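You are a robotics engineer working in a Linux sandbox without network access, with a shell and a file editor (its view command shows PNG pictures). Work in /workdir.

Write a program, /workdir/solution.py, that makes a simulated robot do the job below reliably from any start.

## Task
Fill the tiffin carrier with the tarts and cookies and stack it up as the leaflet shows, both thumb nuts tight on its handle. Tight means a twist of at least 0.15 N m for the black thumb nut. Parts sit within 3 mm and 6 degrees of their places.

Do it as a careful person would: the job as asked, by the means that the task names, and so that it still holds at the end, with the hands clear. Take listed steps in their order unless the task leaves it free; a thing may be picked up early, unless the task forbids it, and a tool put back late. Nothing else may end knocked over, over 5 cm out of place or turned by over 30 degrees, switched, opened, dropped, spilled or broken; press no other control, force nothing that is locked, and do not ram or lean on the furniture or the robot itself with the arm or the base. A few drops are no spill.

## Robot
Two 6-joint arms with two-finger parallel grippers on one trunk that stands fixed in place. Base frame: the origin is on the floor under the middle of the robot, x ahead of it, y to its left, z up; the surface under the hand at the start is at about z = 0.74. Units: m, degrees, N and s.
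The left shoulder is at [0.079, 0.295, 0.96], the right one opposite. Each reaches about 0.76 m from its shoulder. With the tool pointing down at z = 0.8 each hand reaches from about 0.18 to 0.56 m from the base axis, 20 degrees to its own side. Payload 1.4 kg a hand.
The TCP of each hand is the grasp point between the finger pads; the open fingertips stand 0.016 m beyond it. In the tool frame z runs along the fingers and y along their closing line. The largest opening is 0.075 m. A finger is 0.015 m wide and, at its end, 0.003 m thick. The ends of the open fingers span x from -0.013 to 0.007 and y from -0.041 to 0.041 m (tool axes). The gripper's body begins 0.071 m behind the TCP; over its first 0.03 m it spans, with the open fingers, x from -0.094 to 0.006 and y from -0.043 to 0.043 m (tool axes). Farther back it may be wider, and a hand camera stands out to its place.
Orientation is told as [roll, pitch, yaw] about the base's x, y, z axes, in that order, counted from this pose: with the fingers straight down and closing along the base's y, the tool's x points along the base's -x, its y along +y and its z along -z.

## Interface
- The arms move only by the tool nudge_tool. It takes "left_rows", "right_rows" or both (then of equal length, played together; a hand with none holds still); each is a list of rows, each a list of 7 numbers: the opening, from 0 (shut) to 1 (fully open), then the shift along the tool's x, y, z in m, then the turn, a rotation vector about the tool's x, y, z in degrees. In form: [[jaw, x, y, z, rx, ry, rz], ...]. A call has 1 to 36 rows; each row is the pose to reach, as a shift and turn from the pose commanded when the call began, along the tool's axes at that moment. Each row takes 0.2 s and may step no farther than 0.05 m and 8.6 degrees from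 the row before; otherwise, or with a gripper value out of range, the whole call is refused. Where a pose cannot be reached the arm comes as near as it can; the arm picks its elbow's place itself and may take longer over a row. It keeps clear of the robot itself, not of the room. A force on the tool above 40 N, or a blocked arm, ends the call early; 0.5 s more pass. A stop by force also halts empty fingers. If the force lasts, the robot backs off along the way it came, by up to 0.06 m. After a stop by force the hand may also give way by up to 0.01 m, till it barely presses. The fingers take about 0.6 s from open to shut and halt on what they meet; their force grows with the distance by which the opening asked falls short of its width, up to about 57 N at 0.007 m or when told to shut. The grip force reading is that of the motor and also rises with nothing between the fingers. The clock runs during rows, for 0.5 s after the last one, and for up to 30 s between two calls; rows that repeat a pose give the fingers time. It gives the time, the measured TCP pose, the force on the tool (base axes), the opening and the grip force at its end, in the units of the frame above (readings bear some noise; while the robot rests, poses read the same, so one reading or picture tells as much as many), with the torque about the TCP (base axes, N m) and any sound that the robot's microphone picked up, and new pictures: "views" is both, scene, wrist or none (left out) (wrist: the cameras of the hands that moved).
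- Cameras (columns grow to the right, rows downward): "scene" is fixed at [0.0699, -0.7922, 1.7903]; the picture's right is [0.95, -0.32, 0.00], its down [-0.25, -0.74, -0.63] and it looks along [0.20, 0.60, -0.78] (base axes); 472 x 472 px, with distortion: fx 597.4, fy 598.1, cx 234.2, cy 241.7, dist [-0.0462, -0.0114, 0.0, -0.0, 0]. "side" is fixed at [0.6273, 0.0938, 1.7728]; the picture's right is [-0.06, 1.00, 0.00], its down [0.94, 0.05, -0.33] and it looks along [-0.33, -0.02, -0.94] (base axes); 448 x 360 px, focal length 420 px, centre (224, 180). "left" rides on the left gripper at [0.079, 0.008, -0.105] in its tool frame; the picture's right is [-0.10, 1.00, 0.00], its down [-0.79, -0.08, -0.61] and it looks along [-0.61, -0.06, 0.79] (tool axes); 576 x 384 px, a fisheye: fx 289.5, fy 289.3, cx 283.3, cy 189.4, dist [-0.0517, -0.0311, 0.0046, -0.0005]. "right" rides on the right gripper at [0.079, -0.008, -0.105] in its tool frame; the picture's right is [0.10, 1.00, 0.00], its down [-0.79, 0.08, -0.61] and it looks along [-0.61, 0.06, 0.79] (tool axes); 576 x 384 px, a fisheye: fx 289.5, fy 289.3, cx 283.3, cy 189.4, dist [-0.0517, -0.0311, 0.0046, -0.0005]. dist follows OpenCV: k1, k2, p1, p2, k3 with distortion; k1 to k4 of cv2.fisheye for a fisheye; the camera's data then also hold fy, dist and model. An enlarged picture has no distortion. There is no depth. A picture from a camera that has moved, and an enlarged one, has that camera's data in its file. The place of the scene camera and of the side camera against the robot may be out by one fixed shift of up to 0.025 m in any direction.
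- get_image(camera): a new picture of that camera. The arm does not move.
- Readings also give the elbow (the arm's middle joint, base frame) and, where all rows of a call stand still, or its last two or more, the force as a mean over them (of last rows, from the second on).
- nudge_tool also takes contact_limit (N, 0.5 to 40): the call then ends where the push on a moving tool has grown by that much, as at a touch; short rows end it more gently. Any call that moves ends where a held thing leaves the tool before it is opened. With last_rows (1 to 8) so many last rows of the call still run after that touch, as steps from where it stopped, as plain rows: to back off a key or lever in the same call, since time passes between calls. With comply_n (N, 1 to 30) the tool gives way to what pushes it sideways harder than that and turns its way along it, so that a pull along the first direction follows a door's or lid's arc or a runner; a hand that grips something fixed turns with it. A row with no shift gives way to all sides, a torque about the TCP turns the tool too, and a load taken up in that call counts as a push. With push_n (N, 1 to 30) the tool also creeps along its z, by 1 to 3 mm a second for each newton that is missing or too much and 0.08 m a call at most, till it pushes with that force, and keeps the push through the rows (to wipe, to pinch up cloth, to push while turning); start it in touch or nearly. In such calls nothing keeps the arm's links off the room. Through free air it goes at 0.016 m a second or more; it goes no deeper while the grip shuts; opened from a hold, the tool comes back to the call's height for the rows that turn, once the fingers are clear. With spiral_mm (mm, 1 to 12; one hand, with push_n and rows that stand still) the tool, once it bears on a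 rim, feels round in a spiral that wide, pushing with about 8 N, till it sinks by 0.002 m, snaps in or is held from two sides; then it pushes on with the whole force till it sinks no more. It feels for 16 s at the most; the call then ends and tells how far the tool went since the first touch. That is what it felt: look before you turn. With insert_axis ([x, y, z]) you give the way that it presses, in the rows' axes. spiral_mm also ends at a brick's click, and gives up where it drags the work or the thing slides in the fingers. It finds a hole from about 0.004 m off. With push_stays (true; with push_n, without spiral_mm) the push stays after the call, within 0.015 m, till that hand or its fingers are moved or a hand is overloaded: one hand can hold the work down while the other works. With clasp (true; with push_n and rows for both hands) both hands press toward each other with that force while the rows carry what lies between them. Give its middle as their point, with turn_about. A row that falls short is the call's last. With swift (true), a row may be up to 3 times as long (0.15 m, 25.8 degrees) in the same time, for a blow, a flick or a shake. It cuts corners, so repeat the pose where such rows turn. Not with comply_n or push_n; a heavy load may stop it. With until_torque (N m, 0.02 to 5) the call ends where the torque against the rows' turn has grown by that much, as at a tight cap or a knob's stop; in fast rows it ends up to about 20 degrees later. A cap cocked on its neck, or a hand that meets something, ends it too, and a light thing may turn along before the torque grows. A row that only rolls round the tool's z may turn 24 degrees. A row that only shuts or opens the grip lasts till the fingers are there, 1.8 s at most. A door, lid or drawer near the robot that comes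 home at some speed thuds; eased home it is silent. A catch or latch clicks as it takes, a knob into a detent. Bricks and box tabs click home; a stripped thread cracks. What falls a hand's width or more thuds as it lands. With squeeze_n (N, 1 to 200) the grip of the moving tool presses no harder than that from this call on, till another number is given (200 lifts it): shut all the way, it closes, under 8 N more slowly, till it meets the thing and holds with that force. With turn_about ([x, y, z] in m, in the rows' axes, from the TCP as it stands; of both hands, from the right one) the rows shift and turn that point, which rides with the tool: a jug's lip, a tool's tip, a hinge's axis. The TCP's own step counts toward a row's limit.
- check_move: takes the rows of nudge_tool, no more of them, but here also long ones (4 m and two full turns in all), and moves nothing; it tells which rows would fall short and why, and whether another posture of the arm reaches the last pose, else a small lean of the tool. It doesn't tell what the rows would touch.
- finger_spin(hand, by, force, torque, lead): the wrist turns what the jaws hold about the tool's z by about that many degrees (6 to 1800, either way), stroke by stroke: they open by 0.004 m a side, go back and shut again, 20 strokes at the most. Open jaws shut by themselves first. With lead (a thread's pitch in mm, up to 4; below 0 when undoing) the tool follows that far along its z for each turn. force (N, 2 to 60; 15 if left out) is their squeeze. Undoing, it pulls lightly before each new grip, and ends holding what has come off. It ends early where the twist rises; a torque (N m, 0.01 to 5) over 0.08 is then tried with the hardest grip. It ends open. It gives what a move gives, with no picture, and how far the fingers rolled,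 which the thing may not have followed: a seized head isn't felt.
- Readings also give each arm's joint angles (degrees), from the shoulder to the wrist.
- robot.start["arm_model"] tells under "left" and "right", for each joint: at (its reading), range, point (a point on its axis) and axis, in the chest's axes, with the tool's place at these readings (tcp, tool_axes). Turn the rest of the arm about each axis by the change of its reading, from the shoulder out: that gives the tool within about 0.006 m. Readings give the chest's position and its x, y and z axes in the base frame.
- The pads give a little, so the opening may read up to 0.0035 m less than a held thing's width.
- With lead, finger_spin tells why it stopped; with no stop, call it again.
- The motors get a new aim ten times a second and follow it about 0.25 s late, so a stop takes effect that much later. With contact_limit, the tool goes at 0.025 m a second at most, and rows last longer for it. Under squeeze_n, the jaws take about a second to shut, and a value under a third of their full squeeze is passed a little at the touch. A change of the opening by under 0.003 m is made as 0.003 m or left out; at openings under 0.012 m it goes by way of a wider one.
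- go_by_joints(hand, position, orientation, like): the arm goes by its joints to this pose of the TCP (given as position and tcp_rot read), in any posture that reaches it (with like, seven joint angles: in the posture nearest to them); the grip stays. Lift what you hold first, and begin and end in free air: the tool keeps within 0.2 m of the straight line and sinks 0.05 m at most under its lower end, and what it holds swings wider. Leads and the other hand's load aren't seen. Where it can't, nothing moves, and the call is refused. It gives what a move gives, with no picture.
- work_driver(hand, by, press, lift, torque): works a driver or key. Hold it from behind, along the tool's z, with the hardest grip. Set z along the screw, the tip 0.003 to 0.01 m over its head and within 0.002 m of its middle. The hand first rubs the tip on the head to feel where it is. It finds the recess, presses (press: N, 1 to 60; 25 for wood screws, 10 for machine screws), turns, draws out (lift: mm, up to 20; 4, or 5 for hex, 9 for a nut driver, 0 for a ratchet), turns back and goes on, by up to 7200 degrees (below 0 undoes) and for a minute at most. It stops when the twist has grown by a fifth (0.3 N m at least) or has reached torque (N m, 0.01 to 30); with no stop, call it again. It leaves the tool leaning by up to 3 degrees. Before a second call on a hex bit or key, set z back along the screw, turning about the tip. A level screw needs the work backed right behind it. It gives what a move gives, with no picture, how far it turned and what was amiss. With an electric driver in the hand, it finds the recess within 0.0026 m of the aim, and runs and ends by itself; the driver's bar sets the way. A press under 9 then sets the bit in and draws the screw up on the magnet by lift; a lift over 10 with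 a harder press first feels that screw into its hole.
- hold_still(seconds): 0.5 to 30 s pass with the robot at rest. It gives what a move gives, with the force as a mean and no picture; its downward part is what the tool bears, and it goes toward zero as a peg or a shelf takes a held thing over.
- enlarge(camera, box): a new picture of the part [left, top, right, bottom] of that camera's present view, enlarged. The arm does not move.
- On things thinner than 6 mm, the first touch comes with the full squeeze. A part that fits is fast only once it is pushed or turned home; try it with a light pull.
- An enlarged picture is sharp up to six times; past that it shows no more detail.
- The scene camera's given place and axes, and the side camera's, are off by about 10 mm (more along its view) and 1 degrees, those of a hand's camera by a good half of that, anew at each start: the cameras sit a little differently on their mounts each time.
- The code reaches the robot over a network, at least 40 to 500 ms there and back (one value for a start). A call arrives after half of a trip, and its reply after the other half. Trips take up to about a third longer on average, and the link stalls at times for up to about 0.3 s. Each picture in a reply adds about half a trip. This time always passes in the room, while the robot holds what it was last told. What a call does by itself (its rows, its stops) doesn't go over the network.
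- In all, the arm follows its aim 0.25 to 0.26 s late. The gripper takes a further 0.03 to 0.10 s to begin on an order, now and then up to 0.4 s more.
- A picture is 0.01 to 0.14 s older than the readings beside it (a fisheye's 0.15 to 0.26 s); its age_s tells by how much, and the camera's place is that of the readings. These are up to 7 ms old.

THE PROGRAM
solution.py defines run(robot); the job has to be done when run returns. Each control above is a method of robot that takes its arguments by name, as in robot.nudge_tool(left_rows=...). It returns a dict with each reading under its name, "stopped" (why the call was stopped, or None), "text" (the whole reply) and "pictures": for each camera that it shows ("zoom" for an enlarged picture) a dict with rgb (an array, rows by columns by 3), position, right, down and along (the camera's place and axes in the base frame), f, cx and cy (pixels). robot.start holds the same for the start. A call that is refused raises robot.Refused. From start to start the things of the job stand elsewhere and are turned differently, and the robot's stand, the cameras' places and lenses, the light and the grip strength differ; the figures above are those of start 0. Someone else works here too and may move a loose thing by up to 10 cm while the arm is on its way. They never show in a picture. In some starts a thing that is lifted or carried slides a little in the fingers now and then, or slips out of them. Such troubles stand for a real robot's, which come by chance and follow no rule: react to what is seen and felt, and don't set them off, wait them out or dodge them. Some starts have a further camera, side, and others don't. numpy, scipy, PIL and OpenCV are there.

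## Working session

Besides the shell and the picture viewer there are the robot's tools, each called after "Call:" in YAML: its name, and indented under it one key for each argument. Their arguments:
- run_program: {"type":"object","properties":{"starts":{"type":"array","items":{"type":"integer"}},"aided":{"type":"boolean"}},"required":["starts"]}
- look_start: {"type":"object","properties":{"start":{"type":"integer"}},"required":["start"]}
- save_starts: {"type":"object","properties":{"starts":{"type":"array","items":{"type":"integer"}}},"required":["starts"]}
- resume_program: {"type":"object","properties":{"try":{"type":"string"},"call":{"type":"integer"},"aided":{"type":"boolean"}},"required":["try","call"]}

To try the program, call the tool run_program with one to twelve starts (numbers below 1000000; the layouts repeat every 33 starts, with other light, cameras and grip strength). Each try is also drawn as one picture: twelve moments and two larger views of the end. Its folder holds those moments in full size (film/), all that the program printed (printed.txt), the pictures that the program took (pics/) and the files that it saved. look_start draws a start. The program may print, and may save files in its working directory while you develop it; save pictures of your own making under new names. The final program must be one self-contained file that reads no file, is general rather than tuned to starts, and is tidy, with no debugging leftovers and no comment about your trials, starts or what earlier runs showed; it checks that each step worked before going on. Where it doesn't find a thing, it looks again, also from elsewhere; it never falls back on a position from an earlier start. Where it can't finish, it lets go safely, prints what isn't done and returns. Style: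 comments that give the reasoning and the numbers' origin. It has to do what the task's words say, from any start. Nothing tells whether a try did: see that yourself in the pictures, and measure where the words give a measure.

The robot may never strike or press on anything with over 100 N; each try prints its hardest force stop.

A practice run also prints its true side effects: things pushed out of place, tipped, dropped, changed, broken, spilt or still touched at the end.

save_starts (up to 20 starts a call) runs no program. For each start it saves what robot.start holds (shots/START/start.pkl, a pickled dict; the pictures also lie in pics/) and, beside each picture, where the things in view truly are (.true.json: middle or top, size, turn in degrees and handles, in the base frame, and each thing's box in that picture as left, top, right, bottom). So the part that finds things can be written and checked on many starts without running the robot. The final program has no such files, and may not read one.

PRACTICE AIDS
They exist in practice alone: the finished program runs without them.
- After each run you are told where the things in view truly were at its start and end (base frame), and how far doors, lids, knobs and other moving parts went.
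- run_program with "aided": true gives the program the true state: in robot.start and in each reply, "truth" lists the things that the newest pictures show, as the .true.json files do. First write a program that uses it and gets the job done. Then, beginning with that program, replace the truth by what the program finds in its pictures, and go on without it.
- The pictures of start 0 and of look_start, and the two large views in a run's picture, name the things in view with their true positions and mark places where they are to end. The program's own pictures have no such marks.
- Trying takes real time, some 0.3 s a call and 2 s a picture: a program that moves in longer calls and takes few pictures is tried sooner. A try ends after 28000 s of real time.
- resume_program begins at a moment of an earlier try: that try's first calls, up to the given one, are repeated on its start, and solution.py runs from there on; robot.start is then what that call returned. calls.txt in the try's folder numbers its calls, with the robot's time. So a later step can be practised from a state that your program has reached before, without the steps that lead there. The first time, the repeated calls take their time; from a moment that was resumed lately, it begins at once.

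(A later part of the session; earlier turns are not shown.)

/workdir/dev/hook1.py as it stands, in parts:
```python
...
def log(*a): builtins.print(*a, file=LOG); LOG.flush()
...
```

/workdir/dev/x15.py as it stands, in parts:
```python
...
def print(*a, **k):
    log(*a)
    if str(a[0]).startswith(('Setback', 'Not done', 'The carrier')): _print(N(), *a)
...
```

```bash
cd /workdir; grep -H "ERR" runs/048*/log.txt | cut -c6-150; cat > /tmp/g4.py <<'E'
import glob,re,numpy as np,collections
D=collections.defaultdict(list)
for d in sorted(glob.glob('runs/048_start*')):
    for l in open(d+'/log.txt'):
        if l.startswith('RES'):
            p=l.split(); D[p[1],p[2]].append((float(p[3]),float(p[4]),float(p[6]),l.strip(),d[14:]))
for k in sorted(D):
    a=np.array([r[:3] for r in D[k]]); print(k,len(a),'hist w <22.6,<24,<25.5,<28,more',np.histogram(a[:,0],[0,22.6,24,25.5,28,99])[0],'F>7:',(a[:,1]>7).sum(),'dur',np.percentile(a[:,2],[10,50,90]))
for k in sorted(D):
    for r in D[k]:
        if r[0]<22.6: print(r[4],r[3][4:135])
E
python /tmp/g4.py
```

```text
048_start0/log.txt:ERR no pineapple is to be seen
048_start15/log.txt:ERR the handle slipped in the fingers
048_start16/log.txt:ERR the green slipped in the fingers
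048_start25/log.txt:ERR the pineapple slipped in the fingers
('high', 'm0') 82 hist w <22.6,<24,<25.5,<28,more [ 3  3 45 31  0] F>7: 2 dur [2.  2.1 2.4]
('high', 'm1') 81 hist w <22.6,<24,<25.5,<28,more [ 5 10 35 31  0] F>7: 1 dur [1.3 1.5 2. ]
('roll', 'm0') 84 hist w <22.6,<24,<25.5,<28,more [ 1  4 37 42  0] F>7: 4 dur [2.  2.2 2.5]
('roll', 'm1') 85 hist w <22.6,<24,<25.5,<28,more [ 1 11 37 36  0] F>7: 2 dur [1.3 1.6 2.1]
('tier', 'm0') 243 hist w <22.6,<24,<25.5,<28,more [  6  29  65 143   0] F>7: 4 dur [1.62 1.8  2.  ]
('tier', 'm1') 242 hist w <22.6,<24,<25.5,<28,more [ 16  24  74 128   0] F>7: 13 dur [1.4 1.5 2. ]
('xoff', 'm0') 78 hist w <22.6,<24,<25.5,<28,more [ 1  2 40 35  0] F>7: 3 dur [1.9 2.1 2.3]
('xoff', 'm1') 78 hist w <22.6,<24,<25.5,<28,more [ 1 14 35 28  0] F>7: 2 dur [1.3 1.6 2. ]
('yoff', 'm0') 77 hist w <22.6,<24,<25.5,<28,more [ 2  4 41 30  0] F>7: 0 dur [2.  2.1 2.4]
('yoff', 'm1') 76 hist w <22.6,<24,<25.5,<28,more [ 4 10 26 36  0] F>7: 3 dur [1.4  1.6  2.05]
1 high m0 22.3 12.7 dur 2.6 pre - - dF -1.9 -0.6 0.8 chocolate
13 high m0 0.0 31.7 dur 3.7 pre - - dF 1.6 0.7 -0.1 cashew
9 high m0 6.5 0.0 dur 2.9 pre - - dF 3.7 0.9 -0.7 cashew
0 high m1 21.7 6.5 dur 2.1 pre 29.3 0.1 dF 0.3 1.5 2.0 cashew
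0 high m1 20.9 1.2 dur 1.9 pre 29.5 0.0 dF -4.5 -2.8 1.7 cashew
21 high m1 22.1 5.4 dur 2.0 pre 29.8 0.0 dF 0.8 1.1 -0.7 chocolate
25 high m1 21.9 5.3 dur 1.9 pre 29.9 0.0 dF -0.1 0.1 0.1 chocolate
3 high m1 21.6 10.9 dur 1.9 pre 30.8 0.0 dF 3.1 0.5 0.8 chocolate
23 roll m0 21.1 2.9 dur 2.9 pre - - dF -1.4 0.5 -0.9 chocolate
25 roll m1 22.4 2.9 dur 1.4 pre 29.8 0.0 dF 0.6 -0.5 -0.4 cashew
0 tier m0 22.5 5.9 dur 2.4 pre - - dF 1.2 0.9 1.5 off 3.2 3.5 -0.2 out -2.2 err -0.2 -1.6 -0.4 yaw 31 tilt 20
1 tier m0 22.3 6.2 dur 2.4 pre - - dF 3.5 4.0 -0.9 off -2.1 -2.9 1.1 out 1.7 err 1.7 1.9 2.6 yaw 25 tilt 21
1 tier m0 22.3 5.6 dur 2.4 pre - - dF -2.0 0.2 1.3 off -1.3 -3.5 1.5 out 2.5 err 1.1 1.5 -0.6 yaw -39 tilt 20
13 tier m0 21.1 16.8 dur 2.2 pre - - dF 4.0 -1.7 0.3 off 2.6 -3.6 -1.5 out -3.7 err -2.8 1.2 -2.4 yaw 59 tilt 20
21 tier m0 22.1 15.0 dur 2.4 pre - - dF 4.7 -4.9 -0.8 off -0.5 -4.6 0.9 out 1.9 err -1.5 1.3 -1.0 yaw -2 tilt 10
23 tier m0 22.4 5.8 dur 2.5 pre - - dF -0.3 -0.4 0.5 off -1.6 0.7 1.0 out 1.9 err 1.5 0.2 -1.0 yaw 134 tilt 20
0 tier m1 21.6 19.9 dur 1.9 pre 29.5 0.4 dF 0.3 0.2 1.6 off 1.0 2.5 -0.4 out -1.5 err -1.2 -2.4 -0.1 yaw -34 tilt 21
0 tier m1 20.7 3.1 dur 2.2 pre 29.8 0.0 dF -1.5 -0.2 1.5 off 1.1 0.5 -0.7 out -1.4 err -2.6 -0.1 -1.3 yaw 148 tilt 20
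1 tier m1 20.9 13.7 dur 2.3 pre 29.9 0.1 dF 4.0 5.5 -1.0 off 1.1 -4.8 0.7 out -1.0 err 0.4 -2.3 -0.7 yaw 125 tilt 20
1 tier m1 21.2 5.6 dur 1.9 pre 29.2 0.3 dF -4.7 3.2 0.8 off 1.0 -4.1 0.6 out 2.1 err -1.3 1.1 -1.1 yaw 20 tilt -20
13 tier m1 21.8 6.9 dur 2.0 pre 29.8 0.1 dF -5.0 2.3 1.0 off -1.9 1.2 1.2 out 2.4 err 0.6 0.2 -0.5 yaw -120 tilt 20
21 tier m1 20.4 11.9 dur 2.1 pre 29.5 0.0 dF -1.1 0.4 0.7 off -1.0 3.2 0.7 out 1.8 err -2.0 -2.4 -1.5 yaw 12 tilt 21
23 tier m1 21.9 12.1 dur 2.1 pre 31.6 0.0 dF -3.8 0.8 1.7 off -1.2 0.2 0.2 out 1.1 err 1.8 1.1 -1.0 yaw -34 tilt 20
23 tier m1 21.1 3.2 dur 2.9 pre 31.1 0.1 dF 1.5 3.4 0.2 off 1.0 5.3 0.3 out -1.1 err -2.6 -1.3 -2.1 yaw 47 tilt 20
23 tier m1 21.3 11.3 dur 2.1 pre 31.1 0.1 dF -2.5 -0.3 2.4 off -3.8 2.2 2.1 out 4.2 err 0.9 -3.2 -1.5 yaw -131 tilt 20
3 tier m1 22.1 6.9 dur 1.7 pre 29.7 0.0 dF 8.1 5.2 1.1 off -3.1 0.0 1.4 out 3.3 err 0.4 1.3 0.1 yaw 59 tilt 20
3 tier m1 21.8 14.8 dur 1.9 pre 31.4 0.0 dF -4.8 4.9 1.0 off 0.3 -1.8 0.2 out -0.6 err -1.3 -0.3 0.3 yaw -122 tilt 20
3 tier m1 22.4 21.4 dur 1.9 pre 30.0 0.1 dF -8.4 5.1 -0.8 off -2.4 2.1 1.0 out 2.7 err -1.0 -1.5 -2.6 yaw -21 tilt 21
3 tier m1 21.6 3.8 dur 2.1 pre 29.7 0.1 dF 7.0 -5.9 0.0 off 3.9 -0.9 -1.4 out 4.1 err -0.8 3.3 -0.0 yaw -43 tilt 10
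9 tier m1 21.9 9.5 dur 2.0 pre 30.8 0.1 dF 1.7 3.1 -0.1 off -3.0 2.4 1.4 out 3.7 err 0.3 0.3 -1.2 yaw 31 tilt 21
9 tier m1 20.8 3.5 dur 1.7 pre 31.1 0.0 dF -1.2 1.7 1.5 off 2.8 -2.1 -0.6 out -2.3 err -0.6 0.3 0.2 yaw -35 tilt 20
9 tier m1 21.6 7.8 dur 2.0 pre 29.7 0.1 dF 3.7 -1.0 -0.8 off -1.3 -6.0 -0.0 out -0.1 err -2.8 4.0 -0.2 yaw -148 tilt 21
16 xoff m0 20.8 14.3 dur 2.9 pre - - dF 5.4 3.7 -0.6 chocolate
16 xoff m1 21.4 13.2 dur 2.2 pre 31.3 0.0 dF 7.7 6.4 -0.1 cashew
13 yoff m0 21.6 6.7 dur 2.6 pre - - dF 9.4 -3.3 -0.7 chocolate
25 yoff m0 21.7 4.7 dur 2.7 pre - - dF -3.7 -1.6 2.8 chocolate
1 yoff m1 21.6 11.9 dur 2.0 pre 31.3 0.0 dF -4.6 0.2 -0.1 chocolate
15 yoff m1 20.5 2.6 dur 1.9 pre 29.8 0.0 dF -0.5 1.1 0.1 chocolate
21 yoff m1 21.4 7.1 dur 2.2 pre 31.7 0.1 dF 2.0 0.1 0.3 cashew
9 yoff m1 20.8 12.1 dur 2.0 pre 29.7 0.0 dF -0.3 1.7 1.2 cashew
```

```bash
cd /workdir; ls; wc -l src/*; cat src/i_hand.py
```

```text
build.sh
dev
pics
runs
shots
solution.py
src
start0
   124 src/a_geom.py
   215 src/b_shapes.py
   251 src/c_view.py
   230 src/d_arm.py
   118 src/e_grasp.py
   498 src/f_find.py
   157 src/g_room.py
    98 src/h_plan.py
   225 src/i_hand.py
   165 src/j_job.py
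   214 src/k_nuts.py
    90 src/l_run.py
  2385 total


# ---------------------------------------------------------------------------------------------
# Picking up and setting down, each step checked by eye.
# ---------------------------------------------------------------------------------------------
SEEN = 0.35  # true fits have edges under 0.5 to 0.9 of their outline, false ones under less than 0.3


def refit(thing, view, spread, steps, others=(), least=SEEN):
    """Fit the thing to the view (spread in mm and degrees); it stays as it was if the view doesn't bear it out."""
    T, support = fit(thing, [view], np.multiply(spread, [MM, MM, MM, 1, 1, 1]), others, steps)
    if support > least:
        thing.T = T
    return support > least


def squashed(arm):
    """The pastry in the hand: it is as narrow as the opening along the closing line, and else keeps its shape."""
    pastry, way = arm.load, arm.held[1, :3]
    squash = np.eye(4)
    squash[:3, :3] -= max(1 - arm.width / arm.grasp.width, 0) * np.outer(way, way)
    squash[:2] *= 0.987 if pastry.name == "pineapple" else 1  # as measured, this kind is a little narrower
    return Thing(pastry.name, pastry.kind, pastry.T, Shape(Placed(pastry.shape.solids[0], squash)))


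class Handler(Planner):
    def refit_standing(self, thing, view, others=None):
        """Refit a part that stands where it was last seen; from another posture it seems up to 8 mm off, in height too."""
        others = others or self.neighbours(thing, view)
        if not thing.small:
            thing.T = levelled(thing.T) if lean(thing.T) < 4 else thing.T
            return any(refit(thing, view, [k * 5, k * 5, k * 4, 0.7, 0.7, 3], steps_around(view, thing.middle, k * 9 * MM, k * 9 * MM, MM, 4.5), others)
                       for k in (1, 2))
        steps = steps_around(view, thing.middle, 12 * MM, 6 * MM, MM)
        if lean(thing.T) > 9:
            return refit(thing, view, [4, 4, 4, 3, 3, 3], steps, others)
        thing.T = levelled(thing.T)
        if self.in_carrier(thing):  # there the carrier, in the same picture, tells the floor's height
            thing.T[2, 3] = self.floor_under(thing)
            return refit(thing, view, [5, 5, 0.3, 0.5, 0.5, 0.5], grid(span(9 * MM, MM), span(9 * MM, MM), [0], [0], [0], [0]), others)
        return refit(thing, view, [4, 4, 4, 1, 1, 1], steps, others)

    def look_at_carrier(self, arm, thing):
        """A view of a thing with the carrier's parts at about its height; the carrier is refitted to it."""
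        points = self.carrier.balls()[:, :3]
        below = np.maximum(thing.middle[2] - points[:, 2], points[:, 2] - thing.middle[2] + 0.01)
        view = arm.look(np.r_[thing.corners(8 * MM), points[below < max(below.min() + 0.02, 0.045)]])
        before, inside = self.carrier.T, [t for t in self.loose if t is not arm.load and self.in_carrier(t)]
        if not self.refit_standing(self.carrier, view):
            raise Lost("the carrier is not at its place")
        for part in inside:
            part.T = self.carrier.T @ inv(before) @ part.T
        return view

    def look_at_part(self, arm, thing):
        """Refit a standing part to a new picture, and tell whether it is there."""
        inside = thing.small and self.in_carrier(thing)
        return self.refit_standing(thing, self.look_at_carrier(arm, thing) if inside else arm.look(thing.corners(10 * MM)))

    def inspect(self, arm, thing):
        """Find out what a part is and how it lies, if need be from further sides; forget it if there is none."""
        found, viewpoints = [], self.viewpoints(thing.middle)
        judge, least = (examine, 0.3) if thing.small else (examine_large, 0.45)
        while arm:
            view = arm.look(thing.corners(14 * MM))
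            found.append(judge(thing, view, self.neighbours(thing, view)))
            seen, score, lead = max(found, key=lambda f: f[1] + min(f[2], 0.15))
            if score > 0.5 and lead > 0.08 or len(found) == (3 if score > least - 0.05 else 2):
                break
            last = arm.T[:3, 1]
            arm, pose = next((found for found in viewpoints if found[1][:3, 1] @ last < 0.8), (None, None))
            if arm:
                self.go(arm, pose, OPEN)
        if score > least:
            # One that seems sunk into the table has been taken for farther off than it is.
            seen = max(seen, resting(seen, TABLE - 2 * MM), key=lambda t: t.T[2, 3])
            thing.name, thing.T, thing.examined, thing.doubt = seen.name, seen.T, True, 0.0
            return
        self.loose.remove(thing)
        self.mirages.append(thing.middle[:2])
        if thing.doubt < SURE:
            raise Lost("the %s is not at its place" % thing.name)

    def pick(self, thing, move):
        """Take the thing up. Gives False, with nothing touched, if a look calls for a new plan."""
        arm, grasp = move.arm, move.grasp
        thing.T = move.start
        self.go(arm, lifted(thing.T @ grasp.T, HOVER), self.opening_for(thing, grasp))
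        if not thing.examined:
            self.inspect(arm, thing)
            return False
        for height in (CLOSE, 0.0):
            if not self.look_at_part(arm, thing):
                arm.follow([lifted(arm.T, HOVER - CLOSE)])
                thing.examined = False
                return False
            goal = lifted(thing.T @ grasp.T, height)
            if not arm.follow([goal], pace=0.01, rest=0, shake=True):
                raise Failed("the hand met something over the %s" % thing.name)
            arm.settle(goal, within=2.5 * MM if height else 1.4 * MM)
        if thing.small:
            self.look_at_part(arm, thing)  # its size tells best how far off it is, and a grip spoils that
        arm.grasp, arm.origin, arm.looks = grasp, thing.T, 1
        arm.grip(0, squeeze_n=SQUEEZE.get(thing.kind, 200))
        if not arm.holds():
            arm.grip(self.opening_for(thing, grasp))
            raise Failed("the fingers did not close on the %s" % thing.name)
        arm.load, arm.held = thing, inv(arm.T) @ thing.T
        arm.follow([lifted(arm.T, HOVER)], pace=0.012)
        self.check_load(arm, arm.look(thing.corners(10 * MM)))
        return True

    def check_load(self, arm, view):
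        """See that the part is in the hand, and how; where something hides it, the fingers still feel it."""
        if not arm.holds():
            raise Lost("the %s is no longer in the hand" % arm.load.name)
        if not self.refit_load(arm, view, 6 * MM):
            self.refit_load(arm, view, 12 * MM)

    def refit_load(self, arm, view, reach):
        """Find the part in the hand, where it may have slid by up to reach."""
        thing = arm.load
        seen = squashed(arm) if thing.kind == "pastry" else thing.at(thing.T)
        spin = {"pastry": 6, "nut": 0.5}.get(thing.kind, 3)
        steps = steps_around(view, thing.middle, reach, 6 * MM, MM, 0 if thing.small else 3)
        if not refit(seen, view, [3, 3, 3, spin, spin, spin], steps, self.neighbours(thing, view)):
            return False
        if thing.small:
            # Its tilt is seen too roughly to steer by, and its distance is told only by its size. For a pastry the
            # mean of all looks is taken; a nut, whose sides the fingers hide, keeps the distance it had before the grip.
            arm.looks += 1
            d, sight = seen.middle - thing.middle, unit(thing.middle - view.eye)
            seen.T = shift(*(d - (d @ sight) * sight * (1 - (thing.kind == "pastry") / arm.looks))) @ thing.T
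        thing.T, arm.held = seen.T, inv(arm.T) @ seen.T
        return True

    def let_go(self, arm):
        """Open the fingers no wider than it takes, and rise."""
        arm.load = None
        arm.grip(arm.grasp.parting)
        if arm.width < arm.grasp.parting - 1.5 * MM:  # spread against a tier's walls, they would take it along
            arm.grip(min(arm.width, arm.grasp.parting - 3 * MM))
        arm.follow([lifted(arm.T, HOVER)], pace=0.01, rest=0, shake=True)

    def put_down(self, arm, place):
        """Set the part in the hand on the table, having seen that the place is still bare."""
        thing = arm.load
        self.go(arm, raised(place, HOVER) @ inv(arm.held))
        view = arm.look(np.r_[thing.corners(8 * MM), thing.at(place).corners(15 * MM)])
        self.check_load(arm, view)
        points = ground(0)[footprint([thing.at(place)], 6 * MM) & self.bare]
        for other in self.things():
            points = points[~other.shape.hides(apply(inv(other.T), points), apply(inv(other.T), view.eye))]
        points = points[sees_well(view, points)]
        # A part that has come there would colour over 200 square mm.
        if len(points) and (norm(tint_at(view, points)[:, :2]) > 0.2).sum() * CELL ** 2 > 200 * MM ** 2:
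            self.bare = self.bare & ~footprint([thing.at(place)], 0)
            raise Lost("something lies where the %s was to go" % thing.name)
        # The hand's height is known to some 5 mm here. A small part had better fall by that than be pressed by it.
        arm.follow([raised(place, 3 * MM * thing.small) @ inv(arm.held)], pace=0.008, rest=2)
        self.let_go(arm)
        thing.T, thing.examined = place, not thing.small

    def set_aside(self, thing, move):
        """Make a move from one place on the table to another."""
        if not self.pick(thing, move):
            thing.examined = True
            raise Lost("the %s is not at its place" % thing.name)
        self.put_down(move.arm, move.end)

    def choose(self, name, awkward=()):
        """The part of this name to be taken next, or else the small part most likely to have been misnamed."""
        named = [t for t in self.loose if t.name == name]
        if named:
            return min(named, key=lambda t: (not self.in_carrier(t), t in awkward, not t.examined, t.doubt))
        doubtful = [t for t in self.loose if t.small and not t.examined and t.doubt > SURE / 2 and name not in LARGE]
        if not doubtful:
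            raise Lost("no %s is to be seen" % name)
        return max(doubtful, key=lambda t: t.doubt)

    def next_move(self, thing, places, rise):
        """The next move of a part on its way to one of these places in the carrier, and whether that gets it there."""
        if self.in_carrier(thing):
            places = sorted(places, key=lambda place: norm(pos(self.carrier.T @ place) - pos(thing.T)))[:1]
        takes = self.takes(thing, thing.T)
        ends = np.concatenate([self.carrier.T @ place @ SYMMETRIES[thing.kind] for place in places])
        direct = self.best_move(thing, takes, ends, rise)
        if not thing.examined and takes:
            return direct if direct.arm else takes[0], False
        if direct.cost > 17 + 20 * self.in_carrier(thing):  # two easy moves and the trouble of the second cost about that much
            aside = self.move_aside(thing, takes, ends, rise)
            if aside.cost + 7 < direct.cost:
                return aside, False
        return direct, True

    def make_room(self, thing):
        """The nearest loose part that may be in the way of a hand going for the thing, and a move that takes it away."""
        for other in sorted(self.loose, key=lambda t: norm(t.middle - thing.middle))[1:]:
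            if norm(other.middle - thing.middle) < 0.15 and other.doubt < SURE:
                move = self.move_aside(other, self.takes(other, other.T))
                if move.arm:
                    return other, move
        raise Failed("no hand can bring the %s to its place" % thing.name)

    def fetch(self, name, places, rise):
        """Take up a part of this name so that it can go to one of these places in the carrier; gives the arm and the place."""
        awkward = []
        for _ in range(16):
            thing, carrier = self.choose(name, awkward), self.carrier.T
            move, last = self.next_move(thing, places, rise)
            if not move.arm and thing.doubt >= SURE:
                self.loose.remove(thing)
                continue
            if not move.arm and thing not in awkward:
                awkward.append(thing)  # taking the others first may clear the way to it
                continue
            if not move.arm:
                (thing, move), last = self.make_room(thing), False
            if self.pick(thing, move):
                if last:
                    return move.arm, inv(carrier) @ move.end
                self.put_down(move.arm, move.end)
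        raise Failed("the %s could not be taken" % name)
```

```bash
cd /workdir; cat src/j_job.py; cat src/l_run.py
```

```text
# ---------------------------------------------------------------------------------------------
# The job.
# ---------------------------------------------------------------------------------------------
HOLES = {"tier": 21 * MM, "lid": 0.0, "handle": 0.0, "nut": 0.0}  # how high up on a part its holes begin
BERTH = 13 * MM  # a part is brought over the carrier so high above what it could strike
IN_PLACE = 2.2 * MM  # the task's 3 mm, less twice the error of a fit


def stack_on(shape, kind, T):
    return Shape(*shape.solids, *[Placed(solid, T) for solid in SHAPES[kind].solids])


class Stacker(Handler):
    def __init__(self, robot):
        super().__init__(robot)
        self.filled = 0  # how many tiers have been seen to be rightly filled
        self.rounds = 0  # how often the open tier has been found wanting

    def look_at_work(self, arm):
        """Find the part in the hand and the carrier in one picture, so that the arm's errors cancel between them."""
        self.check_load(arm, self.look_at_carrier(arm, arm.load))

    def aim(self, arm, place, height=0.0):
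        """The tool pose that brings the part in the hand height over its place in the carrier."""
        return self.carrier.T @ raised(place, height) @ inv(arm.held)

    def misses(self, thing, place):
        """By how much each of the part's holes is off its rod's tip, in the carrier's frame."""
        holes = np.array([[ROD_X * s, 0, HOLES[thing.kind]] for s in ((0,) if thing.small else SIDES)])
        return apply(inv(self.carrier.T) @ thing.T, holes) - np.c_[apply(place, holes)[:, :2], np.full(len(holes), ROD_TOP)]

    def hover(self, arm, place, height):
        """Bring the part in the hand straight over its place; the arm gets there up to 8 mm off, and its camera tells how."""
        self.go(arm, self.aim(arm, place, height))
        self.look_at_work(arm)
        arm.settle(self.aim(arm, place, height), within=1.5 * MM, tries=2)

    def thread(self, arm, place):
        """Get the part's holes over the tips of the rods."""
        thing = arm.load
        tips = ROD_TOP - HOLES[thing.kind] - place[2, 3]
        self.hover(arm, place, ROD_TOP - place[2, 3] + BERTH)
        # How far off a nut is from the camera is the least sure, so after a miss it is tried nearer and farther.
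        sight = unit((thing.middle - pos(arm.T @ arm.mount)) @ self.carrier.T[:3, :3] * [1, 1, 0])
        for attempt, beyond in enumerate((0, 2.5, -2.5, 0, 5, -5, 7.5, -7.5)):
            goal = shift(*sight * beyond * MM * thing.small) @ place
            arm.follow([self.aim(arm, goal, tips + 3 * MM)], pace=0.008, rest=0, shake=True)
            for _ in range(3):
                arm.settle(self.aim(arm, goal, tips + 3 * MM), within=0.6 * MM, tries=2)
                self.look_at_work(arm)
                if norm(self.misses(thing, goal)[:, :2]).max() < 0.9 * MM:
                    break
            # Press 7 mm past the tips: friction swallows 2, and the rest would take 6 N. A circling that dies away finds a hole just missed.
            radius = 3 * MM if thing.small else min(attempt, 2) * MM
            start, d = arm.T, gap(thing.T, self.carrier.T @ raised(goal, tips - 7 * MM))[:3]
            circles = radius * np.r_[0, 0, 0.6, np.linspace(1, 0.15, 16 if radius else 2), 0]
            arm.play_poses(start, [shift(*d * min(1, (k + 1) / 3)) @ shift(r * math.cos(1.1 * k), r * math.sin(1.1 * k)) @ start
                                   for k, r in enumerate(circles)])
            self.look_at_work(arm)
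            if self.misses(thing, goal)[:, 2].max() < -2 * MM:
                # A part that is on the rods follows a little farther; one that only seemed so stays behind or slips aside.
                arm.press(4 * MM)
                d[2] -= 4 * MM
                self.look_at_work(arm)
                misses = self.misses(thing, goal)
                if misses[:, 2].max() < -5 * MM and norm(misses[:, :2]).max() < 4 * MM:
                    return
            arm.press(d[2])
        raise Failed("the %s would not go onto the rods" % thing.name)

    def stack(self, name):
        """Put a tier, the lid or the handle on."""
        arm, place = self.fetch(name, [shift(z=LEVELS[name])], ROD_TOP - LEVELS[name] + BERTH)
        thing = arm.load
        self.thread(arm, place)
        for _ in range(4):
            arm.follow([self.aim(arm, place, 2 * MM)], pace=0.006, contact_limit=12)
            self.look_at_work(arm)
            if (inv(self.carrier.T) @ thing.T)[2, 3] < LEVELS[name] + 5 * MM:
                break
        arm.follow([self.aim(arm, place, -1.5 * MM)], pace=0.004)
        self.let_go(arm)
        self.loose = [t for t in self.loose if t.name != name]
        self.check_stacked(arm, name)

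    def check_stacked(self, arm, name):
        """See that this part lies in its place on the carrier, and count it as part of the carrier."""
        place = shift(z=LEVELS[name])
        thing = Thing(name, KINDS[name], self.carrier.T @ place)
        view = arm.look(np.r_[thing.corners(10 * MM), thing.at(self.carrier.T).corners()])
        whole = Thing("base", "base", self.carrier.T, stack_on(self.carrier.shape, thing.kind, place))
        refit(whole, view, [4, 4, 4, 0.7, 0.7, 2], steps_around(view, whole.middle, 5 * MM, 6 * MM, MM, 1.5))
        self.carrier.T, thing.T = whole.T, whole.T @ place
        refit(self.carrier, view, [1, 1, 2, 0.3, 0.3, 0.5], None, [thing])
        # The tier under it lends some of its edges to a part that isn't there, so the bar is higher than elsewhere.
        seen = refit(thing, view, [1, 1, 4, 2, 2, 1], grid([0], [0], span(12 * MM, MM), [0], [0], [0]), [self.carrier], 0.46)
        d = gap(self.carrier.T @ place, thing.T)
        if not seen or norm(d[:3]) > 3 * MM or norm(d[3:]) > 3:
            raise Failed("the %s does not sit in its place" % thing.name)
        self.stacked.append(name)
        self.carrier.shape, self.filling = whole.shape, []

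    def compartments(self):
        return [raised(T, LEVELS[self.stacked[-1]]) for T in COMPARTMENTS]

    def put_in(self, name):
        """Put one pastry into the open tier."""
        free = [T for T in self.compartments() if all(norm(pos(T) - pos(other)) > 0.015 for other in self.filling)]
        height = TIER_HEIGHT - TIER_FLOOR + BERTH
        arm, place = self.fetch(name, free, height)
        thing = arm.load
        self.hover(arm, place, height)
        # It is let go just over the floor, since pressing it down would shift it in the light grip.
        arm.follow([self.aim(arm, place, 2.5 * MM)], pace=0.008, rest=0, shake=True)
        for _ in range(3):
            arm.settle(self.aim(arm, place, 2 * MM), within=0.6 * MM, tries=2)
            self.look_at_work(arm)
            if norm(gap(thing.T, self.carrier.T @ place)[:2]) < 0.8 * MM:
                break
        else:
            arm.settle(self.aim(arm, place, 2 * MM), within=0.6 * MM, tries=2)
        self.let_go(arm)
        thing.T = self.carrier.T @ place
        if self.look_at_part(arm, thing):
            self.filling.append(inv(self.carrier.T) @ thing.T)
            self.loose.remove(thing)
        else:
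            self.review()

    def review(self):
        """Look into the open tier from above. A pastry that is off its place counts as loose again."""
        places, found, name = self.compartments(), {}, PASTRIES[len(self.stacked) - 1]
        self.loose = [t for t in self.loose if not self.in_carrier(t)]
        tier = Thing("tier", "tier", raised(self.carrier.T, LEVELS[self.stacked[-1]]))
        for _, (arm, pose) in zip(range(3), self.viewpoints(tier.middle)):
            self.go(arm, pose, OPEN)
            self.look_at_carrier(arm, tier)
            for k, place in enumerate(places):
                upright = Thing(name, "pastry", self.carrier.T @ place)
                view = arm.look(upright.corners(12 * MM))
                seen, score, lead = examine(upright, view, [self.carrier])
                if lead < 0.1:  # from straight above, a chocolate tart looks much the same either way up
                    seen = upright
                if score > max(0.3, found.get(k, (0,))[0]) and self.refit_standing(seen, view, [self.carrier]):
                    found[k] = score, inv(self.carrier.T) @ seen.T
            if sum(score > 0.45 for score, _ in found.values()) >= max(len(self.filling), 1):
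                break
        # Each round of setting straight may disturb another pastry, so the bar comes down toward the task's own.
        allowed, self.filling = min(IN_PLACE + 0.25 * MM * self.rounds, 2.8 * MM), []
        for k, (_, T) in found.items():
            if lean(T) < 6 and norm(pos(T) - pos(places[k])) < allowed:
                self.filling.append(T)
            else:
                self.loose.append(Thing(name, "pastry", self.carrier.T @ T))
                self.loose[-1].examined = True
        self.filled = len(self.stacked) - (len(self.filling) < 4)

    def fill(self, name):
        """A piece of work on the open tier: the next pastry, or the check of all four."""
        if len(self.filling) < 4:
            return self.put_in(name)
        self.review()
        self.rounds = self.rounds + 1 if len(self.filling) < 4 else 0
        if self.rounds > 6:
            raise Failed("the %s pastries do not all sit in their places" % name)


# ---------------------------------------------------------------------------------------------
# The whole job, and getting over setbacks.
# ---------------------------------------------------------------------------------------------
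SETBACKS = 7  # a step is given up after so many


class Job(Fastener):
    def open_steps(self):
        """The leaflet's steps that are still to do, each in words and as a piece of work toward it."""
        steps = [(self.carrier, "finding the parts", self.first_survey), (self.seated, "setting the base ready", self.seat_base)]
        for k, name in enumerate(LARGE):
            steps.append((name in self.stacked, "the %s" % (name + " tier" if name in TIERS else name), partial(self.stack, name)))
            if name in TIERS:
                steps.append((self.filled > k, "the four %s pastries" % PASTRIES[k], partial(self.fill, PASTRIES[k])))
        steps += [(len(self.nuts) == 2, "putting on the nuts", self.start_nut), (self.tight, "tightening the nuts", self.fasten)]
        return [(words, work) for done, words, work in steps if not done]

    def empty_hands(self):
        for arm in self.arms:
            if arm.load:
                arm.grip(0)  # time for the fingers to close if the part has gone
                if not arm.holds():
                    self.falls[arm.load.name] = arm.load.middle[:2]
                    self.loose, arm.load = [t for t in self.loose if t is not arm.load], None
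            if arm.opening == 0 and not arm.load:
                arm.grip(min(arm.width + 9 * MM, OPEN))
        for arm in self.arms:
            if arm.load:
                self.check_load(arm, arm.look(arm.load.corners(15 * MM)))
                move = self.move_aside(arm.load, [Move(0.0, arm, arm.grasp)])
                self.put_down(arm, move.end if move.arm else arm.origin)

    def recover(self, sway):
        """Set down what is held and find out how things stand, on the table and on the carrier."""
        self.empty_hands()
        if not self.carrier:
            return
        self.survey(sway)
        for name in LARGE[len(self.stacked):][:1]:
            # The part that is due and isn't on the table may have slid down the rods.
            if self.filled >= min(len(self.stacked), 3) and all(t.name != name for t in self.loose):
                self.check_stacked(self.go_to_see(raised(self.carrier.T, LEVELS[name] + 0.01)), name)
        if self.stacked and self.stacked[-1] in TIERS:
            self.review()
        if "handle" in self.stacked:
            for owner in self.arms:
                self.nuts.setdefault(owner, ROD_TOP - 8 * MM)
                if not self.look_at_nut(self.go_to_see(self.nut_of(owner).T), owner):
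                    del self.nuts[owner]

    def go_to_see(self, T):
        for arm, pose in self.viewpoints(pos(T)):
            self.go(arm, pose, OPEN)
            return arm
        raise Failed("no hand can get a view of the carrier")

    def do(self, troubles):
        """Work through the steps; troubles are the errors that count as a setback."""
        setbacks, sound = {}, True
        while self.open_steps():
            words, work = self.open_steps()[0]
            try:
                if sound:
                    work()
                else:
                    self.recover(sway=setbacks.get(words, 1) % 3 - 1)
                sound = True
            except troubles as trouble:
                print("Setback with %s: %s." % (words, trouble))
                setbacks[words], sound = setbacks.get(words, 0) + 1, False
                if setbacks[words] > SETBACKS:
                    return

    def withdraw(self, troubles):
        for action in [self.empty_hands] * 3 + [partial(self.park, arm) for arm in self.arms]:
            try:
                action()
            except troubles as trouble:
                print("Setback in withdrawing: %s." % trouble)


def run(robot):
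    job = Job(robot)
    troubles = Failed, robot.Refused, ValueError, IndexError  # the last two come of pictures that show nothing to go by
    job.do(troubles)
    job.withdraw(troubles)
    undone = [words for words, _ in job.open_steps()]
    print("Not done: %s." % ", ".join(undone) if undone else "The carrier is filled and stacked, and both nuts are tight.")
```

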